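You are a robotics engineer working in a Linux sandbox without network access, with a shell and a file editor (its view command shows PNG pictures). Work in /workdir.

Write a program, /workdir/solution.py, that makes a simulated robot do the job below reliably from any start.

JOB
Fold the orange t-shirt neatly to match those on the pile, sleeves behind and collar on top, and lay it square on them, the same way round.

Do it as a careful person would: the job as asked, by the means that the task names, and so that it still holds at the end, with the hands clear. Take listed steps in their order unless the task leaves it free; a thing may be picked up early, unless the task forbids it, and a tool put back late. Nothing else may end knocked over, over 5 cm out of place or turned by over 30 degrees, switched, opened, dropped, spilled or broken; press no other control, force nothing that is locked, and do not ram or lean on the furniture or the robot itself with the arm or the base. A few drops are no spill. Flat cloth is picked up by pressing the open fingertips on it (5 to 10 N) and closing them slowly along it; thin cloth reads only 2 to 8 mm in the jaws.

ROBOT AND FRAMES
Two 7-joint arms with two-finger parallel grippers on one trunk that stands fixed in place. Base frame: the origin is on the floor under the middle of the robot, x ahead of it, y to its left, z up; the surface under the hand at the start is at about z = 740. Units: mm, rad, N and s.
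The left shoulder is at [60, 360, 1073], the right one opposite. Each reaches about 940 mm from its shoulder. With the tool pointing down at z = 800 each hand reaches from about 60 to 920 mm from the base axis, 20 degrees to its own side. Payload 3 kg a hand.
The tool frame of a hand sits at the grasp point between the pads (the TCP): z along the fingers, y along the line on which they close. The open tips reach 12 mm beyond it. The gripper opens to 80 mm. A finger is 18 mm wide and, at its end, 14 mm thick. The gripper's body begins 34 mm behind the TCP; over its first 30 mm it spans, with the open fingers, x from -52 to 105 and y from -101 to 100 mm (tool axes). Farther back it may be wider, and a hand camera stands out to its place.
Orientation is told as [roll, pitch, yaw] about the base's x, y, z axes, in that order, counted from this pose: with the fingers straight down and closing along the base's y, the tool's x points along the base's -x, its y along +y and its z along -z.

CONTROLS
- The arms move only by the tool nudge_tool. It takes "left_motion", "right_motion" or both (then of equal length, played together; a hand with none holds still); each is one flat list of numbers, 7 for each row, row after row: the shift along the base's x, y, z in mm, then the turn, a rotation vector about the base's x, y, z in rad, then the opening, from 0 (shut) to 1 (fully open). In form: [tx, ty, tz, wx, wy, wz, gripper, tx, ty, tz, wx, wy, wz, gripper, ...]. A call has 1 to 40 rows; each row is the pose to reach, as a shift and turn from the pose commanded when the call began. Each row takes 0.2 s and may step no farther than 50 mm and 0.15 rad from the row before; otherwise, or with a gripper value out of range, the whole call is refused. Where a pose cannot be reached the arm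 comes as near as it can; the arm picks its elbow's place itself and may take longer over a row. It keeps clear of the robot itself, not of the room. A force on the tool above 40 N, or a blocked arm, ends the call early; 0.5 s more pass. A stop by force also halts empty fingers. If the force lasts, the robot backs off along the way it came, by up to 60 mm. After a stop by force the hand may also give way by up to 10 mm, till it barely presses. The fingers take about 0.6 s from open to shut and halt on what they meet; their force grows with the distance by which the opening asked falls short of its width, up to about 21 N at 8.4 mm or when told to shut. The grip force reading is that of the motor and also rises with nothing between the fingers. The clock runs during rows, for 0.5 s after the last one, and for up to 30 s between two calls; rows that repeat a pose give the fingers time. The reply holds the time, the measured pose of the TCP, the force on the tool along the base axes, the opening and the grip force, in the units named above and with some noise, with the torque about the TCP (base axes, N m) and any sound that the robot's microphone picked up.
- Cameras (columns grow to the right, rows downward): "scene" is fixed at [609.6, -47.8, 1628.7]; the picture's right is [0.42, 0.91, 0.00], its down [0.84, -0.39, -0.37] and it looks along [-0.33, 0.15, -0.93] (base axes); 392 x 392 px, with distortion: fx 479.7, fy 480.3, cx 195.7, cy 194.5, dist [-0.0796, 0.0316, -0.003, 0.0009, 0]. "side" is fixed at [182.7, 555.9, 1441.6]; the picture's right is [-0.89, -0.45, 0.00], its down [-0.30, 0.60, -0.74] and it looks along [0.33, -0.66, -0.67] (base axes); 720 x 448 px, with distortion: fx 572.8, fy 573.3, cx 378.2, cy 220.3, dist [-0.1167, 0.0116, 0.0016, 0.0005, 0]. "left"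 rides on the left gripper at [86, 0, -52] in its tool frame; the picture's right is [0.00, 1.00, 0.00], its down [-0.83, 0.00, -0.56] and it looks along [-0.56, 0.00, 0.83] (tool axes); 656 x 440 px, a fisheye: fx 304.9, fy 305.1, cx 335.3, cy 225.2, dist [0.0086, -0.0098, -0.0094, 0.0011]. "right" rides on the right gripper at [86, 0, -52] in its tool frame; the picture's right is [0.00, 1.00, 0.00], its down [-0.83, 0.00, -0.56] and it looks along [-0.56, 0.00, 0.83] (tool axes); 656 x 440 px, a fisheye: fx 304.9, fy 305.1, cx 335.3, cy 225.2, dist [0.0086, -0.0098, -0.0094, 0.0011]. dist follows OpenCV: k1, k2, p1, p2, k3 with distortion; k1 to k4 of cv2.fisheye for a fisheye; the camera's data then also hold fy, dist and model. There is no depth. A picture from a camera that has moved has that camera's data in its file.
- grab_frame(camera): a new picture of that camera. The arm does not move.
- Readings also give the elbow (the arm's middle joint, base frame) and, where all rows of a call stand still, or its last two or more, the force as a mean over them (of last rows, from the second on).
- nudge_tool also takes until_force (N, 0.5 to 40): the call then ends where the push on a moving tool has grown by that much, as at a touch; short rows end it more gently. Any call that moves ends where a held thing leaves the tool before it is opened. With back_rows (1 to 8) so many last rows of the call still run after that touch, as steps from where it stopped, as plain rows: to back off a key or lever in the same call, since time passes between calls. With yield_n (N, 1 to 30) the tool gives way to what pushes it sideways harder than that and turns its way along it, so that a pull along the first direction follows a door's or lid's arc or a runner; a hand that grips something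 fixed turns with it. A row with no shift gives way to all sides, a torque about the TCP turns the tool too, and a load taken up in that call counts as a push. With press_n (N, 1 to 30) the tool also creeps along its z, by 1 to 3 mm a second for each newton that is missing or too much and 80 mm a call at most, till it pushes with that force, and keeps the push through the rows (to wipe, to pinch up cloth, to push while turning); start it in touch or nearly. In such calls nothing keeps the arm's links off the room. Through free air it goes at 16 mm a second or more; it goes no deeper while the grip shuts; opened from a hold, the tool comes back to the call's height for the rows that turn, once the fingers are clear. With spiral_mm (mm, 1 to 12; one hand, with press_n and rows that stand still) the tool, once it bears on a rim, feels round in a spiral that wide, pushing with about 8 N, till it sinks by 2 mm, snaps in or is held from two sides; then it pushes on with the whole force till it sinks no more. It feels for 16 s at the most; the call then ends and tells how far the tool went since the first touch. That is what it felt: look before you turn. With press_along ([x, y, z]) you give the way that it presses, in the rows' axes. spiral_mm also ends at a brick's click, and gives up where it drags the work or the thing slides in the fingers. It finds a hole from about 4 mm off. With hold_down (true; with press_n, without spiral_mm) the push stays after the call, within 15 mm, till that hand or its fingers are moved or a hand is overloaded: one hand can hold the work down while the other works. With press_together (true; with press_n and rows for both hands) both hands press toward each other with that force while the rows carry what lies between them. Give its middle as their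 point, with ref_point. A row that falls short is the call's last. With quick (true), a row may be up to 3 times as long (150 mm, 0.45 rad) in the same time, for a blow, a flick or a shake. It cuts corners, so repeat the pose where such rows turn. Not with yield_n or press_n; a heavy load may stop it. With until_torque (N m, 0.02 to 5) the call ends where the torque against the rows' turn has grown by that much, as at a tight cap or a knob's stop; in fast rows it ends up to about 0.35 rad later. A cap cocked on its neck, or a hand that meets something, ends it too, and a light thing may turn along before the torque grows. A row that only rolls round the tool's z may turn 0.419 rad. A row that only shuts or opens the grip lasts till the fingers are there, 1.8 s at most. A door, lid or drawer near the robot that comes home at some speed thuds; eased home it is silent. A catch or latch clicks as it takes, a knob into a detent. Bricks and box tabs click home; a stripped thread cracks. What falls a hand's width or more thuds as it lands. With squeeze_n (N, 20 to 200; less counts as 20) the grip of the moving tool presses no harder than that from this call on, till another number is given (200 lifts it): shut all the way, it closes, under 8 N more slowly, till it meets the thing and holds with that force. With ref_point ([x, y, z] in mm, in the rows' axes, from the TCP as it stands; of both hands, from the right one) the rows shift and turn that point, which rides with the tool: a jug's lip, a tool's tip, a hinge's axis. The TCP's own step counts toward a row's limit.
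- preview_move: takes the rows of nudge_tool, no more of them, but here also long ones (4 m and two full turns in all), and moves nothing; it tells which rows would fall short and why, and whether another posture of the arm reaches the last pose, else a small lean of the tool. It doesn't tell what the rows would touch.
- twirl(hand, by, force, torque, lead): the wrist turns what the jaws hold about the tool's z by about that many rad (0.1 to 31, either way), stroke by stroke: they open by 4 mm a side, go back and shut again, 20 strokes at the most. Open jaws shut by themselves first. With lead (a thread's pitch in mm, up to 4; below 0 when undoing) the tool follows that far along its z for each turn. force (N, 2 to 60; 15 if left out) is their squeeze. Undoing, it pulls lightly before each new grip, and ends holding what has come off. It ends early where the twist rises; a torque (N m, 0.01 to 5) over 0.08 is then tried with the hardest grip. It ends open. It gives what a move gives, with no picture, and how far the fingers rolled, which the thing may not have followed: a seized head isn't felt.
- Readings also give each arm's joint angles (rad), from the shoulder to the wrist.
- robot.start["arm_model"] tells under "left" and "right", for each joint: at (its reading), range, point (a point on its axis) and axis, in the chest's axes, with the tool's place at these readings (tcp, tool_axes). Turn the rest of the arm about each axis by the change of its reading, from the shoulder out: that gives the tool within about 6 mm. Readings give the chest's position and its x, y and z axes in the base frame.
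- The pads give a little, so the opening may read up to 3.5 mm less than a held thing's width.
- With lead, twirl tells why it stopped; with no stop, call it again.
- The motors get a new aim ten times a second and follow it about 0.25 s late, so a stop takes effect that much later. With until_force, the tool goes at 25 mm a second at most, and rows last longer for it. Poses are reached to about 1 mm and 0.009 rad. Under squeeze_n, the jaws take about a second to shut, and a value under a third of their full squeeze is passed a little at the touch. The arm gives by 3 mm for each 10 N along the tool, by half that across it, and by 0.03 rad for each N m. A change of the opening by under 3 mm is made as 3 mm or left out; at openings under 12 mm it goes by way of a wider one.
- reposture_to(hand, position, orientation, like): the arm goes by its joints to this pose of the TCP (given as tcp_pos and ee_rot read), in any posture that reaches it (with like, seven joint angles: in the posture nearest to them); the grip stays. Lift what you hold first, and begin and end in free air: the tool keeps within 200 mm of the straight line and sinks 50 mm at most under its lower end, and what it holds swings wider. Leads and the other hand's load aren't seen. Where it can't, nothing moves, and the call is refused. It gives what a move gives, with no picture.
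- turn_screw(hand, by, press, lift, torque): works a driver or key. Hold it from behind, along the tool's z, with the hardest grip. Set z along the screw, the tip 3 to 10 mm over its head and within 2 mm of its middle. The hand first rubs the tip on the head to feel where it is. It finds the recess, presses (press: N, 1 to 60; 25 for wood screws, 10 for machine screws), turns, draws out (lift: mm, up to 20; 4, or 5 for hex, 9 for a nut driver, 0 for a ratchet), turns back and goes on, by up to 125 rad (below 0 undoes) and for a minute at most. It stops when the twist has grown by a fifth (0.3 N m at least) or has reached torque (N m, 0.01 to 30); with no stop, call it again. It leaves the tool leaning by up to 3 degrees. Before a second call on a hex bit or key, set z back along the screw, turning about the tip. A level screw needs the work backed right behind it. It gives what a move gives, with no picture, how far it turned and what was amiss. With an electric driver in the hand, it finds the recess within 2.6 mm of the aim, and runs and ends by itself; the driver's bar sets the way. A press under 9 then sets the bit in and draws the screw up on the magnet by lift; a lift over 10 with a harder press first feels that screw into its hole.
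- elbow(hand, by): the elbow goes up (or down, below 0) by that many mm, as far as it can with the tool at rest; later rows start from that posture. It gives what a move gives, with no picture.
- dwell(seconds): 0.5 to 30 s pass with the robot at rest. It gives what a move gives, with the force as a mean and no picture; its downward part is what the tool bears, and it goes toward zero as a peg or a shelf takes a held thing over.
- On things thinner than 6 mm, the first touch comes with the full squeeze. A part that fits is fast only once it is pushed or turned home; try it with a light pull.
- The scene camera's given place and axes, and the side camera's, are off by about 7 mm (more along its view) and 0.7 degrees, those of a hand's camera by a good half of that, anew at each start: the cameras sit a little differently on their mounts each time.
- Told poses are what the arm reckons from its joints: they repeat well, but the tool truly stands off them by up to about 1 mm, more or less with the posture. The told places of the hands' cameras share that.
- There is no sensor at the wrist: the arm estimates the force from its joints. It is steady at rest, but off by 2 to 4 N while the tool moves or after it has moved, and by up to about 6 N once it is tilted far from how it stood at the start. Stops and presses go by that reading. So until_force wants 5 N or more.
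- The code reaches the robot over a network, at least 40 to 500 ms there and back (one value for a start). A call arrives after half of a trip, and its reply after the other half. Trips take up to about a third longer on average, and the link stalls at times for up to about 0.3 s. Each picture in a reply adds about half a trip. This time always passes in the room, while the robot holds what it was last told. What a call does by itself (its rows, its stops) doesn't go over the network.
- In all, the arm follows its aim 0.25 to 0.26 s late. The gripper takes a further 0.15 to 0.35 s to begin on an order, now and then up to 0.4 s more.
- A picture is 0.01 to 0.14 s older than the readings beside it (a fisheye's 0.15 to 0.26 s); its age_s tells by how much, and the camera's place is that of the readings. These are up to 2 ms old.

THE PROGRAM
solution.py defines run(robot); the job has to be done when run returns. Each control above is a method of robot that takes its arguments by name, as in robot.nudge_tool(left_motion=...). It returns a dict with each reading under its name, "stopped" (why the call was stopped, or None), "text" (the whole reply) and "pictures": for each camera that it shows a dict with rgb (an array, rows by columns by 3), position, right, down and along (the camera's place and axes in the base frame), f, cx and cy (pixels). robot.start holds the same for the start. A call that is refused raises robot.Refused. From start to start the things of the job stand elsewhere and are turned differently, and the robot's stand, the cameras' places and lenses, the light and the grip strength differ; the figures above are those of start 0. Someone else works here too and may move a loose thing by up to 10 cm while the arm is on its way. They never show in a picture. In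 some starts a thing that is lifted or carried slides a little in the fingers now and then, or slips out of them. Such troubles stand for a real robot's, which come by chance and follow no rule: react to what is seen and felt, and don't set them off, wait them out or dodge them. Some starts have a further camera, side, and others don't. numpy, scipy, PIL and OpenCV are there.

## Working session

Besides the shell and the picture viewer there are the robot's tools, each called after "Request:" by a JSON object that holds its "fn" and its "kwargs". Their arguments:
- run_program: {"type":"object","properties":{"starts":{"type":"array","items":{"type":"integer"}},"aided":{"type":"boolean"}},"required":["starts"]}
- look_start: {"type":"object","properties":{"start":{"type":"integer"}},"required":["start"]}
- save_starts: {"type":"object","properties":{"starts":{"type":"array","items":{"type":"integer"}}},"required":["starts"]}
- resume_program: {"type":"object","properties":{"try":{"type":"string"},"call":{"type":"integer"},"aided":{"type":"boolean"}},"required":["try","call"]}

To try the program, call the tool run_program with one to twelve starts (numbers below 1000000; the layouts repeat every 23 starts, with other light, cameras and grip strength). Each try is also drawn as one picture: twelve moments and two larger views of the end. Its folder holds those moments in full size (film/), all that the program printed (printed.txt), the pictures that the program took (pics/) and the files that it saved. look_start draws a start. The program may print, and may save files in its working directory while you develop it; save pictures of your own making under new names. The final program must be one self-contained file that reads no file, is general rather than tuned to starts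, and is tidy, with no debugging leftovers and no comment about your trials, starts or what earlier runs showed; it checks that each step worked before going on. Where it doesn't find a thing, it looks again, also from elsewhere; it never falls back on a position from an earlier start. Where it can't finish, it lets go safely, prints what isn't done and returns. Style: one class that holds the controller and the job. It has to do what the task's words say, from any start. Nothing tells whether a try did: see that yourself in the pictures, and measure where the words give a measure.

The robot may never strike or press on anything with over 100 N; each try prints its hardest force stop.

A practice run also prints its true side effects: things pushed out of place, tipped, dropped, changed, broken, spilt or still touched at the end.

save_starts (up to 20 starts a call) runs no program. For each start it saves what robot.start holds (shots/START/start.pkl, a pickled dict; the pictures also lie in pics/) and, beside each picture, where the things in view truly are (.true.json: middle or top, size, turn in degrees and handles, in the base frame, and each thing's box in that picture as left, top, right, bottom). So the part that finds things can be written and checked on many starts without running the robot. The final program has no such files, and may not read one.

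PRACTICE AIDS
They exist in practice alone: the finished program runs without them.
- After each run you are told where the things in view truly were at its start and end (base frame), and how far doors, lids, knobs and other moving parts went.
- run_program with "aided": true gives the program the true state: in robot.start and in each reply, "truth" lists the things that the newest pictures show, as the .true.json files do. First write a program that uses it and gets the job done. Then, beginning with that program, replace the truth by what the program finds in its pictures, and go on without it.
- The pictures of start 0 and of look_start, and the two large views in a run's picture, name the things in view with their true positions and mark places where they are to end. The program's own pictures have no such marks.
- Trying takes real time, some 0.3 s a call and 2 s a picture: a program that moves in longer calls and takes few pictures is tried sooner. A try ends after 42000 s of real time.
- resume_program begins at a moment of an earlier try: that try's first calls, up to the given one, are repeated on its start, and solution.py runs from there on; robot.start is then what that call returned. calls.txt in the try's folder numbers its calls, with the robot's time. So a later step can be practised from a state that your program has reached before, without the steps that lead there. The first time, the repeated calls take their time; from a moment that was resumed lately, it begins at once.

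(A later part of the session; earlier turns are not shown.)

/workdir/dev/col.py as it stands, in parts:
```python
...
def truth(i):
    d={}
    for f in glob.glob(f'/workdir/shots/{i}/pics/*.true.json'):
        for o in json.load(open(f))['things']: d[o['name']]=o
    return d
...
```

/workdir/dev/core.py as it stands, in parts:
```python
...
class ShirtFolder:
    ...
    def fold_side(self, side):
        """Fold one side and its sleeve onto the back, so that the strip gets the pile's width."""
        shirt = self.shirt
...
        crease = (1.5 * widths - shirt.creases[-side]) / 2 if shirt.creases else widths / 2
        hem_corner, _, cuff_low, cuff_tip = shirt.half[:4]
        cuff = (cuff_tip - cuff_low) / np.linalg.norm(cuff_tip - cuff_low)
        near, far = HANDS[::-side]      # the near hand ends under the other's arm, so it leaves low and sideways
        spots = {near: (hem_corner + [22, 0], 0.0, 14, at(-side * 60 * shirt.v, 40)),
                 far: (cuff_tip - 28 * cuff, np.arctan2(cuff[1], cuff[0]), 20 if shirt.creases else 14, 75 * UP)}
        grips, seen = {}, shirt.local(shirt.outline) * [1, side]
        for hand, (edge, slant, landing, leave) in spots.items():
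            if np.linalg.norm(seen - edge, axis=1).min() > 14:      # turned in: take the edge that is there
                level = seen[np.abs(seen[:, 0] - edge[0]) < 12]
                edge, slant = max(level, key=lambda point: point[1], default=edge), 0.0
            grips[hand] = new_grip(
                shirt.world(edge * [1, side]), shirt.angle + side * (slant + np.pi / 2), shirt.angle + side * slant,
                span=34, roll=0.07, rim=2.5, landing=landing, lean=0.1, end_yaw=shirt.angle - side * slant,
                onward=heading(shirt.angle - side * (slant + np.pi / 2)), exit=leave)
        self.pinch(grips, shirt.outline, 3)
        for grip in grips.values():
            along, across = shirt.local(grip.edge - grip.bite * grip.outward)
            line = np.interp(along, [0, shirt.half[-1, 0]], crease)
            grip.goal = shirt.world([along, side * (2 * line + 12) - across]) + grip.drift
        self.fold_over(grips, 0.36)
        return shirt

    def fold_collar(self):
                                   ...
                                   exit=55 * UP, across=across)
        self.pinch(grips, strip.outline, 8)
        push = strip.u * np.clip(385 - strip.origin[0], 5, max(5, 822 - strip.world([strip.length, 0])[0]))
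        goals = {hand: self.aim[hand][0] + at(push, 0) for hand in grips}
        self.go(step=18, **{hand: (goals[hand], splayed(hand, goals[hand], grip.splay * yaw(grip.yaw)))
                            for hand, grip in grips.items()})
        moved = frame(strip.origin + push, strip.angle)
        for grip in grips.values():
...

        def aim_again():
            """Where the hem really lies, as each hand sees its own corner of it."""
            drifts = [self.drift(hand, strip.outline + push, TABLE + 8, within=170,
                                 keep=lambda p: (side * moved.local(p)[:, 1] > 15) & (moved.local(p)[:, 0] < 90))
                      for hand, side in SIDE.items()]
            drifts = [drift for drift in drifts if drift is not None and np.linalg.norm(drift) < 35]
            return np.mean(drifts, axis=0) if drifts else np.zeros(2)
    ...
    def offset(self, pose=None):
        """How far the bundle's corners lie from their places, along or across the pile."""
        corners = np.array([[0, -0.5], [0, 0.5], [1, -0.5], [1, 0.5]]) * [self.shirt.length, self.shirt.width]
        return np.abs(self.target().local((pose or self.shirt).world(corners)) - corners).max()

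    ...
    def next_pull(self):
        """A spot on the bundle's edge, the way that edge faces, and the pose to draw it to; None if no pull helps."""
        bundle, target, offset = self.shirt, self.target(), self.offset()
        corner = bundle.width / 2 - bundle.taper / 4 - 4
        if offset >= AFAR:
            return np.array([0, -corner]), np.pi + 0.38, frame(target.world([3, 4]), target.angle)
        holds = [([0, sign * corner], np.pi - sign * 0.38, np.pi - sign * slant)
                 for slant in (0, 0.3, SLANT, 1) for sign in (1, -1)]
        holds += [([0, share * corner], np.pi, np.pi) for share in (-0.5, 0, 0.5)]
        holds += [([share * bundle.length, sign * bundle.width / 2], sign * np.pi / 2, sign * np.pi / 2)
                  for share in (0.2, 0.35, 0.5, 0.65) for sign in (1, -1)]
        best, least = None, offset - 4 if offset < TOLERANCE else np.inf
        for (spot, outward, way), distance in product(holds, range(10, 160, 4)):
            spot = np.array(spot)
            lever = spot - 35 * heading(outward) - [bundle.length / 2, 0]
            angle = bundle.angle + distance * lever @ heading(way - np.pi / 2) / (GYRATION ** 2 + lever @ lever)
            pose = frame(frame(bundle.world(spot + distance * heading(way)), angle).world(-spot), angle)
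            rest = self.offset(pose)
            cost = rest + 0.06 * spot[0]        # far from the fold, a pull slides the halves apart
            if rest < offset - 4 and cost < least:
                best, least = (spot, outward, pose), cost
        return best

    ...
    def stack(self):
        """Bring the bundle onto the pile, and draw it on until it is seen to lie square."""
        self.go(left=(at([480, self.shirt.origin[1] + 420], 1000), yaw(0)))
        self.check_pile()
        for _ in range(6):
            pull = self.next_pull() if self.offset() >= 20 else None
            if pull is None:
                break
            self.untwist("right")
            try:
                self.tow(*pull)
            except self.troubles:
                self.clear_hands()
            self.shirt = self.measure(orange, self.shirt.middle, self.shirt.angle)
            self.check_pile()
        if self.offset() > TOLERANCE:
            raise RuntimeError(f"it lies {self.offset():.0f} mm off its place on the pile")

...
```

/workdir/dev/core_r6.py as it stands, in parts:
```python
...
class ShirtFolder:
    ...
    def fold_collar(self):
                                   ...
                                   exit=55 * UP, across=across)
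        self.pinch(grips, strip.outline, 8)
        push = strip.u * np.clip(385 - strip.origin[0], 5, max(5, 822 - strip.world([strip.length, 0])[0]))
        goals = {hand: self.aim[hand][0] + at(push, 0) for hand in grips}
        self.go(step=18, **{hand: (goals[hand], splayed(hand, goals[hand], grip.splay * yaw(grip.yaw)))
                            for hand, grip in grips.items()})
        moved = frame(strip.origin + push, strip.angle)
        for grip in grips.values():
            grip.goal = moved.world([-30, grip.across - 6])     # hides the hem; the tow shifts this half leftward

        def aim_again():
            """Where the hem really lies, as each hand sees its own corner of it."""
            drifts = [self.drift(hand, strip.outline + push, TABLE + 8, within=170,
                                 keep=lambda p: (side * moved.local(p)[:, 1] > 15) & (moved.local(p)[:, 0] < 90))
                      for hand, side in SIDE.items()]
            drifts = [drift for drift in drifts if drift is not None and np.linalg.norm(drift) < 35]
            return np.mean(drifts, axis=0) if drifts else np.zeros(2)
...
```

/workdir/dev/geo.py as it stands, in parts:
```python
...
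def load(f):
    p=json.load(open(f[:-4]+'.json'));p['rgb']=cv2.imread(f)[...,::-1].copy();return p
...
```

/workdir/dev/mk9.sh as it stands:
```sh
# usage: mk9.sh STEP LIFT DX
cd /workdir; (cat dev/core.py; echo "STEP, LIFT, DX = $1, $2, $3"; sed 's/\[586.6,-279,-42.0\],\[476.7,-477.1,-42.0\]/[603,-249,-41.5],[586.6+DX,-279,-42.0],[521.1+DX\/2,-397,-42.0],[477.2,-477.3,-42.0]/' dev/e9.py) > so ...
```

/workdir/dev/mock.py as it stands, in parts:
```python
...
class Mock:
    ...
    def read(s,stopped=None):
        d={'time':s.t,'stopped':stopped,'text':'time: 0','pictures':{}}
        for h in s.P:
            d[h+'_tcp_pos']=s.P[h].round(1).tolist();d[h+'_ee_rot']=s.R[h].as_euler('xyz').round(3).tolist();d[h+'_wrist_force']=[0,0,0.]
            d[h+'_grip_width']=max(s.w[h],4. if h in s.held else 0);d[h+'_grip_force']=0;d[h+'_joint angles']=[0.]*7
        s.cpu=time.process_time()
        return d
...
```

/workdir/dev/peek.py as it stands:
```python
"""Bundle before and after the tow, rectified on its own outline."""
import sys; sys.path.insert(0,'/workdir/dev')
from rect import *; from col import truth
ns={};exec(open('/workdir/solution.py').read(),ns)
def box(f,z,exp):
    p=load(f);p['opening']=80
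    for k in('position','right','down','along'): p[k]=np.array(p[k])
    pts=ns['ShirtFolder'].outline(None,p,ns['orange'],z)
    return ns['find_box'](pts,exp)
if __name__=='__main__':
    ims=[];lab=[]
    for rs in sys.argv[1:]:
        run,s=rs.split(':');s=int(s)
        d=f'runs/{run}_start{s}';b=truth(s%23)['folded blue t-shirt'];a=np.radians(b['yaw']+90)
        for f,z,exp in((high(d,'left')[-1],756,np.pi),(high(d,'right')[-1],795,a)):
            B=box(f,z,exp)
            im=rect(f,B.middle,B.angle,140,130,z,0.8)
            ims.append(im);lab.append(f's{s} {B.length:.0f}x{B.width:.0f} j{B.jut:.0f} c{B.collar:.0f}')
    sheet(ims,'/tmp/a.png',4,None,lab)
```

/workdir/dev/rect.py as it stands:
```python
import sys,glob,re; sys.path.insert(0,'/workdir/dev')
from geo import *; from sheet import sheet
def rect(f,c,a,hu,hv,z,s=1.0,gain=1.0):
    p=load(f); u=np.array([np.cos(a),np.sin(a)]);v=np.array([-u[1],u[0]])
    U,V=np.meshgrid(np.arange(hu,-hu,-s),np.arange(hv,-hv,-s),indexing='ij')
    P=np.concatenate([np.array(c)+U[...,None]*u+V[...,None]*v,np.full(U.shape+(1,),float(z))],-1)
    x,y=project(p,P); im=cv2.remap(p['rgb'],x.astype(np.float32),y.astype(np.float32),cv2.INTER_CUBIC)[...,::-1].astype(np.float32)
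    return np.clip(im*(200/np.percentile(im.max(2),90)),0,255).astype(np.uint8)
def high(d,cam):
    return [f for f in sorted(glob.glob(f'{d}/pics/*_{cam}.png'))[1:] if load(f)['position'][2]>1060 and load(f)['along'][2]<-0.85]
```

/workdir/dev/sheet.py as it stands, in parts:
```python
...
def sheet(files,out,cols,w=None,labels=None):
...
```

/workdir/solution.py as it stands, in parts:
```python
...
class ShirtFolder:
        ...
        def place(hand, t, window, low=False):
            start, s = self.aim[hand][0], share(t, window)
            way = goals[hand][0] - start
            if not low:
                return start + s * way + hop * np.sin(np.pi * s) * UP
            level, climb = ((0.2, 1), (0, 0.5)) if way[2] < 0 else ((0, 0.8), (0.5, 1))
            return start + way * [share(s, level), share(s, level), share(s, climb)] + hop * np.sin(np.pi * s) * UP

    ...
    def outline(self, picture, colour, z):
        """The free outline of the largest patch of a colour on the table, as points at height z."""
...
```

View /tmp/a.png

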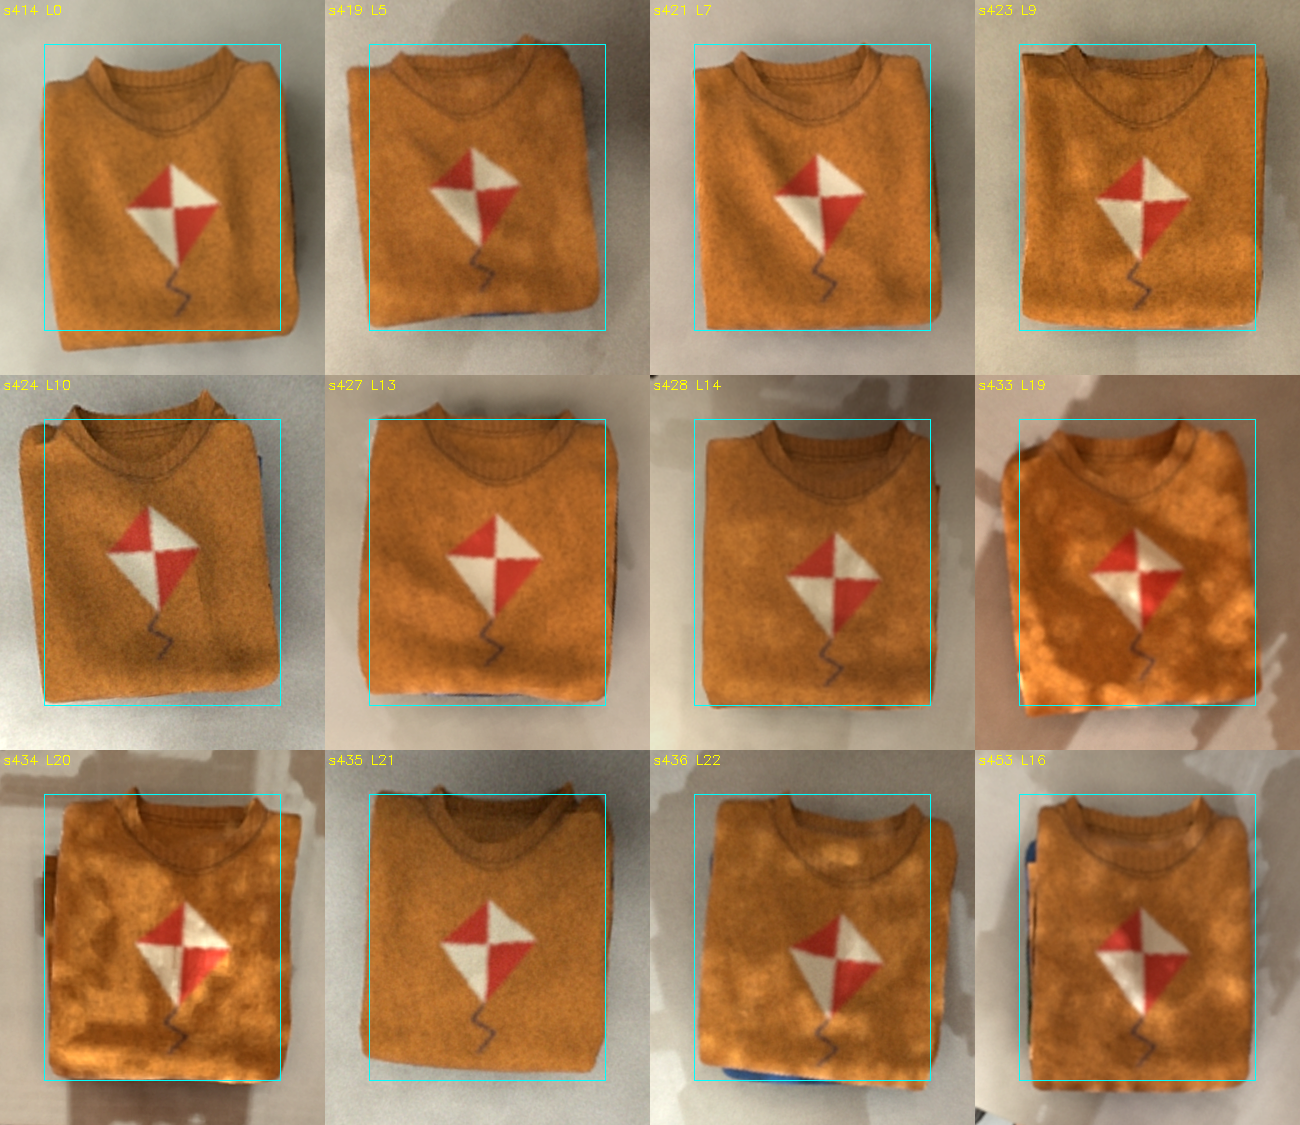

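```bash
cd /workdir; cat > dev/edges.py <<'E'
"""Edges of the laid shirt against the top pile shirt, both seen by the same camera from the same place."""
import sys; sys.path.insert(0,'/workdir/dev')
from peek import *
def outl(f,colour,z):
    p=load(f);p['opening']=80
    for k in('position','right','down','along'): p[k]=np.array(p[k])
    return ns['ShirtFolder'].outline(None,p,ns[colour],z)
for run in sys.argv[1:]:
    for d in sorted(glob.glob(f'runs/{run}_start*')):
        s=int(d.split('start')[1]);b=truth(s%23)['folded blue t-shirt'];a=np.radians(b['yaw']+90);c=np.array(b['centre'][:2])
        F=high(d,'right');cand=[]
        for f in F:
            if np.linalg.norm(np.array(load(f)['position'][:2])-c+[50,0])>45: continue
            o=outl(f,'blue',774);q=ns['find_box'](o,a) if o is not None else None
            if q and q.jut<12 and q.length>210 and q.width>170: cand.append(q)
        P=cand[-1];B=box(F[-1],794,a)
        e=lambda o:(lambda u,v:np.array([u.min(),u.max(),v.min(),v.max()]))(*P.local(o).T)
        k=np.array([[0,-.5],[0,.5],[1,-.5],[1,.5]])
        cor=np.abs(P.local(B.world(k*[B.length,B.width]))-k*[P.length,P.width]).max()
        print(run,s,'extent diff',(e(B.outline)-e(P.outline)).round(),'worst corner %.0f'%cor,'turn %.1f'%np.degrees(B.angle-P.angle),'size diff %.0f %.0f'%(B.length-P.length,B.width-P.width))
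E
python3 dev/edges.py 029 030; cmp solution.py runs/030_start453/solution.py && cmp solution.py runs/029_start430/solution.py && echo "file unchanged since 029"
```

```text
file unchanged since 029Traceback (most recent call last):
  File "/workdir/dev/edges.py", line 16, in <module>
    P=cand[-1];B=box(F[-1],794,a)
      ~~~~^^^^
IndexError: list index out of range
```

View /workdir/runs/030_start424/film.png

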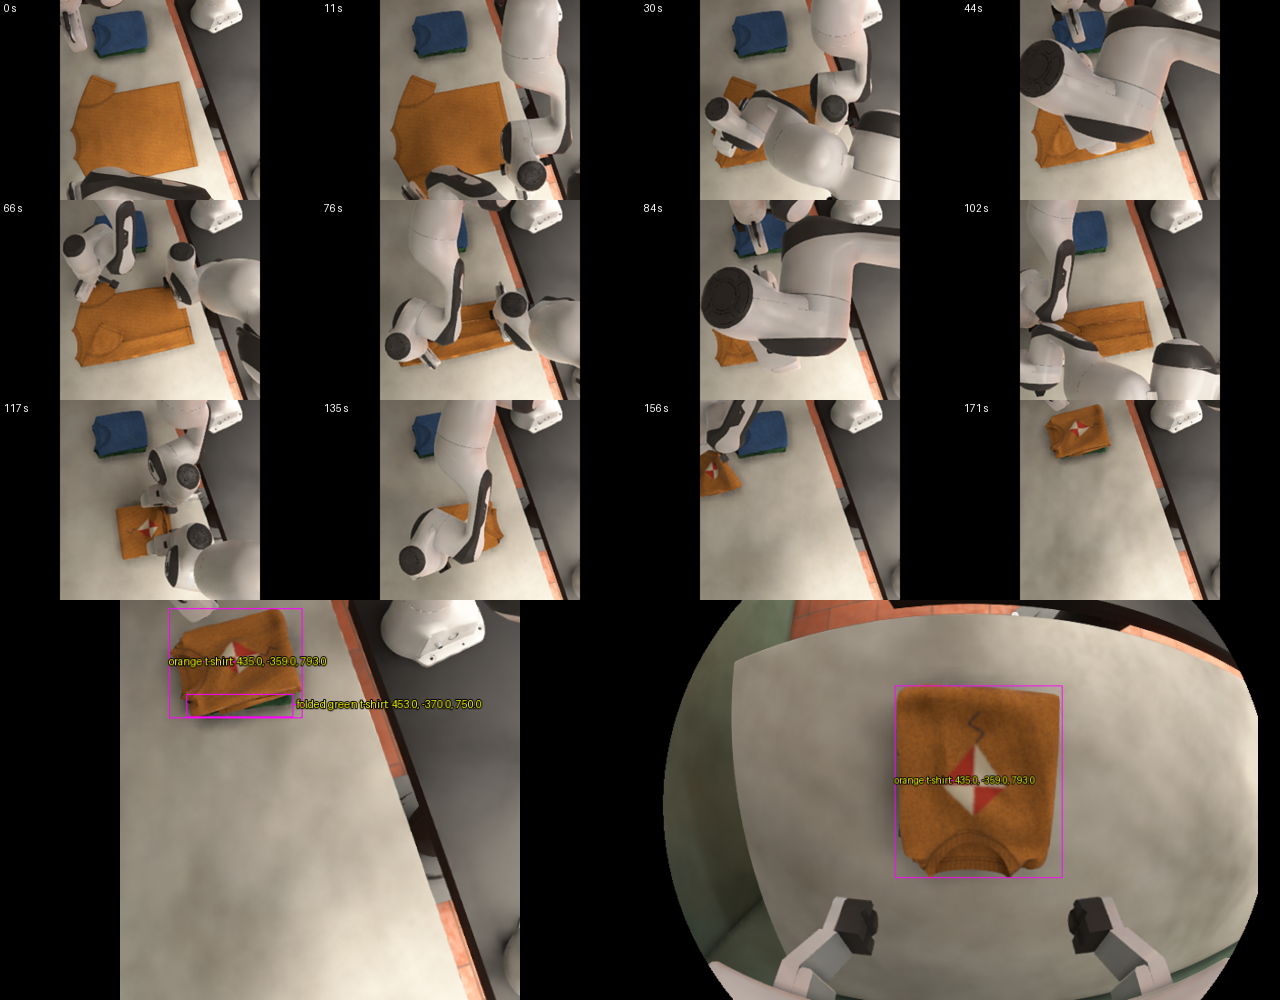

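```bash
cd /workdir; python3 - <<'E'
s=open('dev/edges.py').read()
s=s.replace("            if np.linalg.norm(np.array(load(f)['position'][:2])-c+[50,0])>45: continue\n","            far=np.linalg.norm(np.array(load(f)['position'][:2])-c+[50,0])\n            if far>90: continue\n")
s=s.replace("q.length>210 and q.width>170: cand.append(q)","q.length>200 and q.width>160: cand.append((far,q))")
s=s.replace("P=cand[-1];","P=min(cand,key=lambda x:x[0])[1];")
open('dev/edges.py','w').write(s)
E
python3 dev/edges.py 029 030
```

```text
029 415 extent diff [-13.   8.  -9.  -0.] worst corner 13 turn 0.2 size diff 21 8
029 416 extent diff [ -5.   6. -17.   5.] worst corner 20 turn -2.2 size diff 7 22
029 417 extent diff [ -9.   5. -13.  11.] worst corner 17 turn -3.7 size diff 10 15
029 418 extent diff [  3.  12. -10.   1.] worst corner 12 turn -0.0 size diff 5 11
029 420 extent diff [-14.   3.  -7.  16.] worst corner 18 turn 3.6 size diff 12 15
029 422 extent diff [ 3.  6. -9.  6.] worst corner 11 turn -0.9 size diff 3 13
029 425 extent diff [ -3.  12. -14.   2.] worst corner 18 turn -2.4 size diff 12 15
029 426 extent diff [ -2.  15. -21.   9.] worst corner 27 turn -5.5 size diff 5 22
029 429 extent diff [ -7.   2. -20.   5.] worst corner 20 turn -2.6 size diff 8 20
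029 430 extent diff [ -0.   9. -16.   5.] worst corner 18 turn 1.5 size diff 9 19
029 431 extent diff [-10.  10.  -9.  11.] worst corner 17 turn 3.5 size diff 14 15
029 432 extent diff [  2.  14. -17.   4.] worst corner 19 turn -3.9 size diff 5 15
030 414 extent diff [-12.  10. -13.  10.] worst corner 16 turn 3.0 size diff 16 21
030 419 extent diff [-3. 11. -2. 17.] worst corner 21 turn 3.6 size diff 6 13
030 421 extent diff [-3.  9. -9.  8.] worst corner 12 turn 1.7 size diff 11 17
030 423 extent diff [ -0.   6. -17.   1.] worst corner 18 turn -2.2 size diff 6 13
030 424 extent diff [-5. 22. -7. 17.] worst corner 25 turn 4.9 size diff 20 13
030 427 extent diff [ -2.  14. -17.  11.] worst corner 24 turn -4.3 size diff 9 23
030 428 extent diff [ -4.   8. -11.   1.] worst corner 14 turn -1.7 size diff 12 10
030 433 extent diff [ -8.  11. -10.  16.] worst corner 21 turn 3.8 size diff 11 21
030 434 extent diff [ -1.  17. -19.   7.] worst corner 18 turn -1.2 size diff 15 18
030 435 extent diff [ -0.   7. -12.   8.] worst corner 17 turn -3.5 size diff 9 14
030 436 extent diff [ -1.  16. -20.   4.] worst corner 25 turn -5.7 size diff 4 14
030 453 extent diff [-4.  9. -3. -8.] worst corner 10 turn -0.6 size diff 14 -4
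```

```bash
cd /workdir; cat > dev/bluecheck.py <<'E'
import sys; sys.path.insert(0,'/workdir/dev')
from peek import *
def outl(f,colour,z):
    p=load(f);p['opening']=80
    for k in('position','right','down','along'): p[k]=np.array(p[k])
    return ns['ShirtFolder'].outline(None,p,ns[colour],z)
print(truth(12)['folded blue t-shirt']);print(truth(12)['folded green t-shirt'])
ims=[];lab=[]
for rs in sys.argv[1:]:
    run,s=rs.split(':');s=int(s);d=f'runs/{run}_start{s}';b=truth(s%23)['folded blue t-shirt'];a=np.radians(b['yaw']+90);c=np.array(b['centre'][:2])
    F=high(d,'right');cand=[]
    for f in F:
        far=np.linalg.norm(np.array(load(f)['position'][:2])-c+[50,0])
        if far>90: continue
        o=outl(f,'blue',774);q=ns['find_box'](o,a) if o is not None else None
        if q and q.jut<12 and q.length>200 and q.width>160: cand.append((far,q,f))
    _,P,f=min(cand,key=lambda x:x[0]);B=box(F[-1],794,a)
    px=lambda p:(int((130-p[1])/0.8),int((150-p[0])/0.8));T=ns['frame'](c,a)
    for g,z in((f,774),(F[-1],794)):
        im=rect(g,c,a,150,130,z,0.8);im=np.ascontiguousarray(im)
        cv2.rectangle(im,px([114.5,94.5]),px([-114.5,-94.5]),(255,255,0),1)
        for p in T.local(P.outline): cv2.circle(im,px(p),0,(0,255,255),1)
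        ims.append(im);lab.append(f'{s} blue {P.length:.0f}x{P.width:.0f}' if z==774 else f'orange {B.length:.0f}x{B.width:.0f}')
sheet(ims,'/tmp/a.png',4,None,lab)
E
python3 dev/bluecheck.py 029:426 030:424 030:427 030:436 029:416 030:433
```

```text
{'name': 'folded blue t-shirt', 'centre': [402.0, -403.0, 771.0], 'size': [189.0, 229.0, 21.0], 'yaw': -119.0, 'tilt': 0, 'foot_top_z': [761.0, 782.0]}
{'name': 'folded green t-shirt', 'centre': [410.0, -399.0, 750.0], 'size': [189.0, 229.0, 21.0], 'yaw': -121.0, 'tilt': 0, 'foot_top_z': [738.0, 762.0]}
```

View /tmp/a.png

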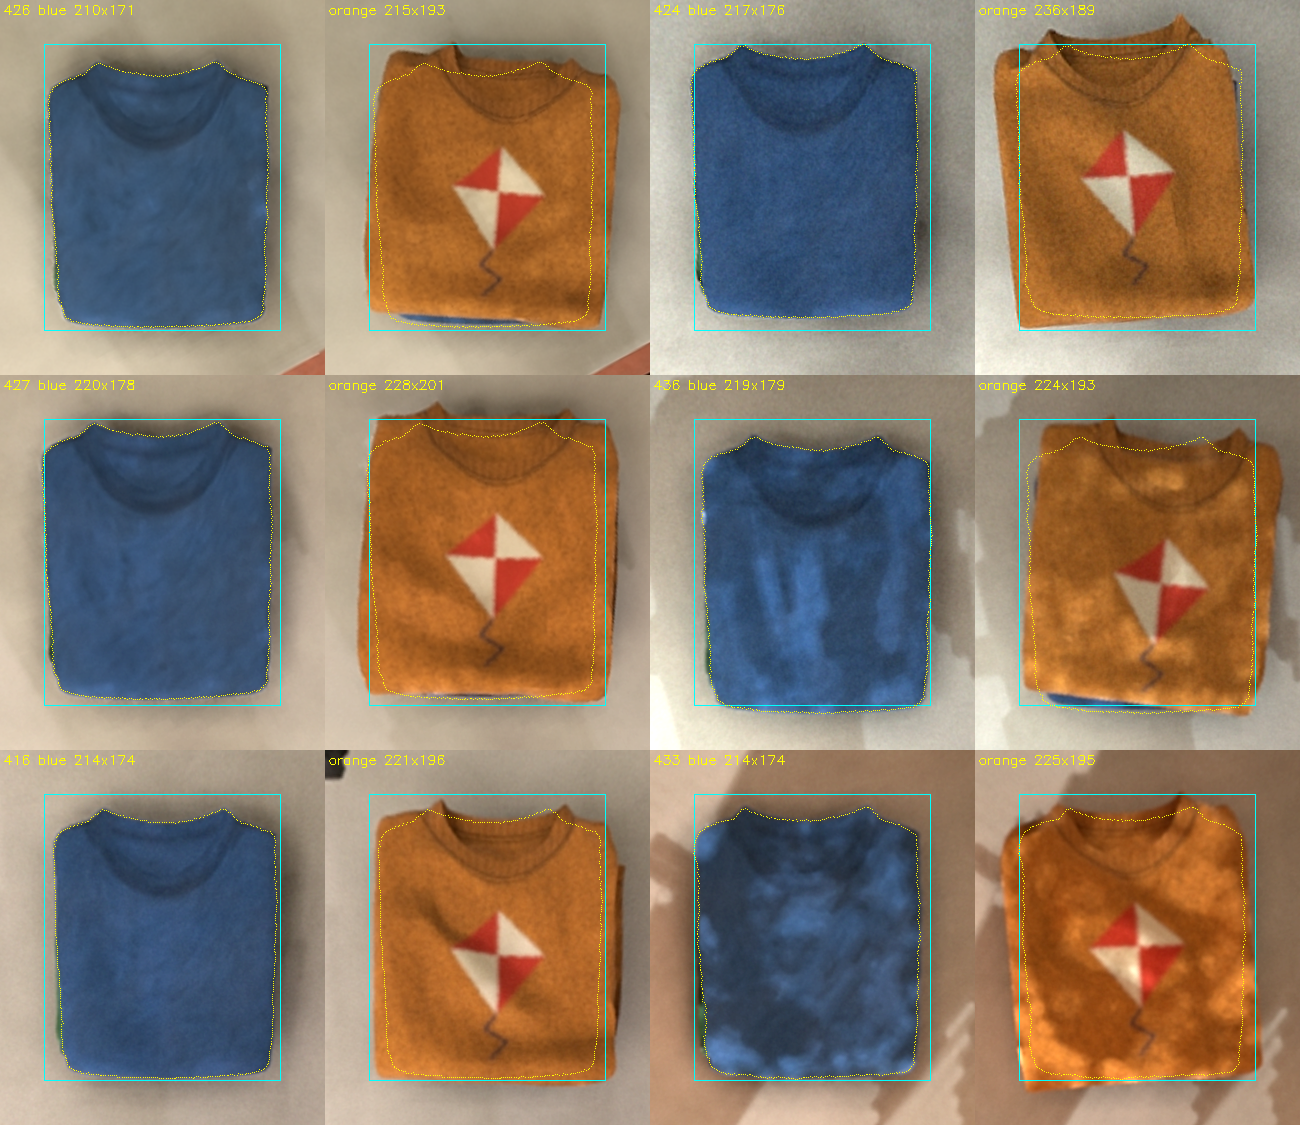

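```bash
cd /workdir; cat > dev/landfit.py <<'E'
import sys,pickle; sys.path.insert(0,'/workdir/dev')
from peek import *
def outl(f,colour,z):
    p=load(f);p['opening']=80
    for k in('position','right','down','along'): p[k]=np.array(p[k])
    return ns['ShirtFolder'].outline(None,p,ns[colour],z)
R=[]
for run in sys.argv[1:]:
    for d in sorted(glob.glob(f'runs/{run}_start*')):
        s=int(d.split('start')[1]);b=truth(s%23)['folded blue t-shirt'];a=np.radians(b['yaw']+90);c=np.array(b['centre'][:2])
        F=high(d,'right');cand=[];first=None
        for f in F:
            far=np.linalg.norm(np.array(load(f)['position'][:2])-c+[50,0])
            if far>90: continue
            o=outl(f,'blue',774);q=ns['find_box'](o,a) if o is not None else None
            if q and q.jut<12 and q.length>200 and q.width>160: cand.append((far,q));first=None
            elif first is None:
                o=outl(f,'orange',794);q=ns['find_box'](o,a) if o is not None else None
                if q and np.linalg.norm(q.middle-c)<70:first=q
        P=min(cand,key=lambda x:x[0])[1];B0=box(high(d,'left')[-1],756,np.pi);B=first
        if B is None: print(s,'none');continue
        m=P.local(B.middle)-[P.length/2,0];w=lambda x:np.degrees((x+np.pi)%(2*np.pi)-np.pi)
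        R.append([int(run),s,s%23,np.degrees(a),*c,w(B0.angle-np.pi),*B0.origin,w(B.angle-P.angle),*m,B.width,B.length,w(P.angle-a)])
R=np.array(R);np.save('/tmp/land.npy',R);np.set_printoptions(suppress=True,linewidth=200,precision=1)
print('run start L pileang px py bang bx by | turn du dv W L pileangerr');print(R[np.lexsort((R[:,0],R[:,3]))])
for name,j in(('turn',9),('du',10),('dv',11)):
    y=R[:,j];print(name,'mean %.1f sd %.1f'%(y.mean(),y.std()),{r:round(y[R[:,0]==r].mean(),1) for r in np.unique(R[:,0])})
    for cols in([3],[4],[5],[6],[3,4],[3,6],[3,4,5,6,7,8]):
        X=np.column_stack([np.ones(len(R)),R[:,cols]]);k=np.linalg.lstsq(X,y,rcond=None)[0];H=np.diag(X@np.linalg.pinv(X))
        print('   ',cols,np.array2string(k,precision=3),'loo sd %.2f'%((y-X@k)/(1-H)).std())
E
python3 dev/landfit.py 026 027 028 029 030
```

```text
run start L pileang px py bang bx by | turn du dv W L pileangerr
[[  26.   357.    12.   -29.   402.  -403.    -1.9  542.3   -1.8   -1.3    7.5   -4.1  185.3  231.7    1.1]
 [  28.   403.    12.   -29.   402.  -403.    -2.2  547.7    5.1   -3.3    0.8   -7.1  185.3  228.2    1.7]
 [  29.   426.    12.   -29.   402.  -403.    -2.2  542.     0.1   -5.5    9.3   -6.5  193.   214.7    1.2]
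 [  26.   358.    13.   -25.   456.  -445.     9.3  539.    19.5    6.8    1.4    6.4  188.4  232.1    1.3]
 [  27.   381.    13.   -25.   456.  -445.     1.5  539.1   -6.9   -1.7    9.8    1.5  187.7  222.3    1. ]
 [  30.   427.    13.   -25.   456.  -445.     6.7  551.    16.6   -4.     7.8   -4.4  200.6  228.4    1.3]
 [  27.   372.     4.   -21.   497.  -422.     9.6  556.3   34.4   -4.6    8.8   -8.6  191.8  221.6    1.5]
 [  29.   418.     4.   -21.   497.  -422.     5.3  540.1   29.1   -0.1    9.6   -3.7  184.8  218.9    1.6]
 [  26.   360.    15.   -14.   515.  -392.    -7.9  546.7   27.7    2.3   -4.2    2.1  190.3  230.4    1.4]
 [  27.   383.    15.   -14.   515.  -392.   -11.2  536.4   10.3   -4.     5.5   -8.4  186.4  216.9    1.1]
 [  29.   429.    15.   -14.   515.  -392.    -5.3  541.5   44.8   -8.1   11.7  -16.1  194.4  219.2    1.7]
 [  26.   348.     3.   -11.   511.  -443.     4.2  547.6  -13.7    5.7    2.     6.9  189.4  234.6    0.7]
 [  27.   371.     3.   -11.   511.  -443.     6.2  540.8   -7.1   -2.4    3.7   -4.   181.5  224.1    0.1]
 [  29.   417.     3.   -11.   511.  -443.     9.5  543.1    3.7   -8.6    9.7  -13.8  191.4  217.8    0. ]
 [  26.   367.    22.   -10.   567.  -346.    -3.9  538.4  166.9    0.2    2.1    2.2  181.5  218.6    0.3]
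 [  27.   390.    22.   -10.   567.  -346.    -2.5  545.9  159.9   -0.2    6.1   -2.8  186.6  222.9    0.6]
 [  30.   436.    22.   -10.   567.  -346.   -11.9  533.6  146.9   -5.8    9.8   -7.1  192.8  223.6    0.7]
 [  27.   378.    10.    -7.   443.  -367.    -7.2  541.8   15.5   -1.8    5.    -3.2  187.2  227.2    0.6]
 [  30.   424.    10.    -7.   443.  -367.    -7.8  545.5   19.7    4.9    7.     7.4  189.5  235.9    1.2]
 [  26.   346.     1.    -2.   568.  -337.     5.   549.2   79.7    8.2   -6.7    5.6  183.   221.6    1. ]
 [  26.   354.     9.    -2.   559.  -418.    12.8  542.3   18.3    3.7   -2.1    4.1  180.8  228.9    0.9]
 [  27.   369.     1.    -2.   568.  -337.     6.3  546.6   82.2   -6.8    3.8   -8.6  193.6  235.     0.2]
 [  27.   377.     9.    -2.   559.  -418.    15.   544.2   22.9    1.1    0.1    3.1  186.6  230.9    0.7]
 [  27.   386.    18.    -2.   605.  -445.     7.   538.5  -57.1   -4.     4.6   -7.7  191.3  229.5    0.7]
 [  29.   415.     1.    -2.   568.  -337.     8.3  553.9   79.3    0.5   -2.5   -6.4  177.7  229.     1.2]
 [  29.   432.    18.    -2.   605.  -445.     6.4  536.6  -63.2   -3.8    7.9   -4.6  186.8  216.2    1.3]
 [  30.   423.     9.    -2.   559.  -418.    16.3  543.2   36.6   -5.3    8.4  -12.9  193.6  218.8    0.9]
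 [  28.   402.    11.     1.   379.  -379.     7.   545.4   49.8   -3.3   10.5   -4.8  192.6  237.8    1.1]
 [  29.   425.    11.     1.   379.  -379.     6.8  544.8   44.4   -2.3    4.7   -5.2  192.8  230.6    1. ]
 [  26.   347.     2.     2.   422.  -352.     1.2  537.3  117.4   -1.1    1.7   -2.6  191.3  227.3    0.6]
 [  26.   366.    21.     2.   426.  -367.     1.1  540.4   31.3    1.1    4.7    7.6  188.8  227.     1. ]
 [  28.   393.     2.     2.   422.  -352.    -0.   535.7  120.1   -1.     2.2   -2.4  186.5  224.8    0.2]
 [  28.   412.    21.     2.   426.  -367.    -1.5  542.8   31.9   -3.8    3.3   -7.7  181.   217.8    1. ]
 [  29.   416.     2.     2.   422.  -352.    -0.4  546.6  124.6   -2.2   -0.1   -5.1  195.5  220.5    0.7]
 [  30.   435.    21.     2.   426.  -367.    -1.1  543.8   33.6   -7.9   15.4  -13.2  196.5  229.2    0.7]
 [  27.   388.    20.     3.   379.  -380.     8.4  547.1   43.5    1.7    5.1    7.7  190.1  230.7    0.8]
 [  30.   434.    20.     3.   379.  -380.    13.8  525.8   26.3   -1.2    8.7   -2.8  194.6  231.9    0.8]
 [  26.   359.    14.     5.   415.  -462.    10.7  553.2  -28.3   -2.9    1.9   -1.6  189.2  228.6    1. ]
 [  28.   405.    14.     5.   415.  -462.     8.5  540.8  -33.5   -0.3    1.4   -3.   188.6  226.3    0.9]
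 [  30.   428.    14.     5.   415.  -462.     9.6  534.9  -22.2   -1.6    2.6   -6.7  185.7  228.6    0.8]
 [  28.   397.     6.    12.   399.  -344.    -2.1  552.   124.    -2.9    5.4   -8.6  190.9  233.9    1.4]
 [  29.   420.     6.    12.   399.  -344.    -1.6  540.9  136.8    3.6   -4.     4.2  186.2  223.     1. ]
 [  27.   385.    17.    15.   376.  -429.    18.6  530.4   10.2   -0.7    6.    -1.8  199.   224.7    0.2]
 [  29.   431.    17.    15.   376.  -429.    18.9  535.9   14.3    3.5   -0.3    2.8  192.8  231.7    0.7]
 [  27.   368.     0.    21.   467.  -339.    -4.3  539.1   83.6   -0.3   -2.4   -5.   190.6  224.5    1.1]
 [  30.   414.     0.    21.   467.  -339.    -3.1  544.7  107.4    3.    -0.6    0.2  197.   231.3    1.1]
 [  28.   407.    16.    23.   397.  -381.     1.5  541.    71.8   -4.3    7.4   -3.7  192.   229.5    0.7]
 [  29.   430.    16.    23.   397.  -381.     3.4  549.    37.6    1.8    6.5   -5.6  192.9  222.4    0.5]
 [  30.   453.    16.    23.   397.  -381.     1.9  547.6   55.8   -0.3    2.1   -5.   175.9  234.     0.5]
 [  26.   352.     7.    24.   525.  -375.    -5.4  552.    99.3    3.4   -2.7    4.   188.1  224.3    1.2]
 [  28.   398.     7.    24.   525.  -375.    -7.5  540.5   98.5    1.1    8.1   -3.3  182.3  221.6    1.5]
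 [  30.   421.     7.    24.   525.  -375.    -5.1  544.7  102.9    1.6    1.4    0.1  190.4  222.4    1.4]
 [  28.   399.     8.    25.   601.  -464.     0.6  540.1  -79.7   -0.8    2.    -3.   191.   227.5    1. ]
 [  29.   422.     8.    25.   601.  -464.     5.3  543.5  -65.1   -0.9    3.5   -2.6  190.6  221.7    1.1]
 [  28.   396.     5.    27.   556.  -402.    12.1  555.2   15.8    4.4    4.     3.3  177.9  228.9    1.3]
 [  30.   419.     5.    27.   556.  -402.    17.1  538.9   54.     3.7    5.     8.8  185.7  217.2    1.8]
 [  26.   364.    19.    32.   529.  -427.     7.   545.3   23.9   -0.3    2.3    2.2  185.4  224.8    0.9]
 [  28.   410.    19.    32.   529.  -427.     5.5  551.4   13.1   -2.3    4.    -3.2  185.9  219.3    0.7]
 [  30.   433.    19.    32.   529.  -427.     3.4  545.1   23.7    4.1    0.4    3.2  195.5  225.8    1.2]]
turn mean -0.8 sd 3.7 {np.float64(26.0): np.float64(2.1), np.float64(27.0): np.float64(-2.0), np.float64(28.0): np.float64(-1.5), np.float64(29.0): np.float64(-1.8), np.float64(30.0): np.float64(-0.7)}
    [3] [-0.906  0.062] loo sd 3.63
    [4] [-2.227  0.003] loo sd 3.78
    [5] [1.657 0.006] loo sd 3.79
    [6] [-0.95   0.055] loo sd 3.78
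    [3, 4] [-1.775  0.061  0.002] loo sd 3.68
    [3, 6] [-1.023  0.06   0.037] loo sd 3.68
    [3, 4, 5, 6, 7, 8] [-27.98    0.053   0.002   0.001   0.066   0.048   0.008] loo sd 3.90
du mean 4.0 sd 4.4 {np.float64(26.0): np.float64(0.7), np.float64(27.0): np.float64(4.7), np.float64(28.0): np.float64(4.5), np.float64(29.0): np.float64(4.7), np.float64(30.0): np.float64(5.7)}
    [3] [ 4.185 -0.072] loo sd 4.30
    [4] [ 7.962 -0.008] loo sd 4.45
    [5] [-2.574 -0.017] loo sd 4.45
    [6] [ 4.065 -0.013] loo sd 4.50
    [3, 4] [ 7.449 -0.07  -0.007] loo sd 4.35
    [3, 6] [ 4.153 -0.073  0.01 ] loo sd 4.38
    [3, 4, 5, 6, 7, 8] [63.228 -0.06  -0.007 -0.012 -0.049 -0.111 -0.006] loo sd 4.54
dv mean -2.4 sd 5.7 {np.float64(26.0): np.float64(2.7), np.float64(27.0): np.float64(-3.2), np.float64(28.0): np.float64(-3.9), np.float64(29.0): np.float64(-5.2), np.float64(30.0): np.float64(-2.7)}
    [3] [-2.597  0.073] loo sd 5.71
    [4] [-3.452  0.002] loo sd 5.86
    [5] [-2.878 -0.001] loo sd 5.85
    [6] [-2.785  0.106] loo sd 5.84
    [3, 4] [-2.914  0.073  0.001] loo sd 5.79
    [3, 6] [-2.868  0.068  0.085] loo sd 5.79
    [3, 4, 5, 6, 7, 8] [-12.92    0.064   0.001  -0.012   0.099   0.008   0.015] loo sd 6.12
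```

```bash
cd /workdir; python3 - <<'E'
s=open('dev/core_r10.py').read()
def rep(a,b):
    global s
    assert s.count(a)==1,a
    s=s.replace(a,b)
rep("np.array([-14, 23])","np.array([-21, 17])")
rep("grip.across - 5]","grip.across - 6]")
rep("target.world([3, 4])","target.world([2, 7])")
rep("self.offset() >= 20","self.offset() >= 18")
for f in('dev/core_r11.py','dev/core.py','solution.py'): open(f,'w').write(s)
E
diff dev/core_r10.py solution.py; python3 -m py_compile solution.py && rm -rf __pycache__
```

```text
693c693
<         widths = self.pile.width + np.array([-14, 23])      # narrower at the hem, which is to lie hidden
---
>         widths = self.pile.width + np.array([-21, 17])      # narrower at the hem, which is to lie hidden
737c737
<             grip.goal = moved.world([-30, grip.across - 5])     # hides the hem; the tow shifts this half leftward
---
>             grip.goal = moved.world([-30, grip.across - 6])     # hides the hem; the tow shifts this half leftward
788c788
<             return np.array([0, -corner]), np.pi + 0.38, frame(target.world([3, 4]), target.angle)
---
>             return np.array([0, -corner]), np.pi + 0.38, frame(target.world([2, 7]), target.angle)
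895c895
<             pull = self.next_pull() if self.offset() >= 20 else None
---
>             pull = self.next_pull() if self.offset() >= 18 else None
```

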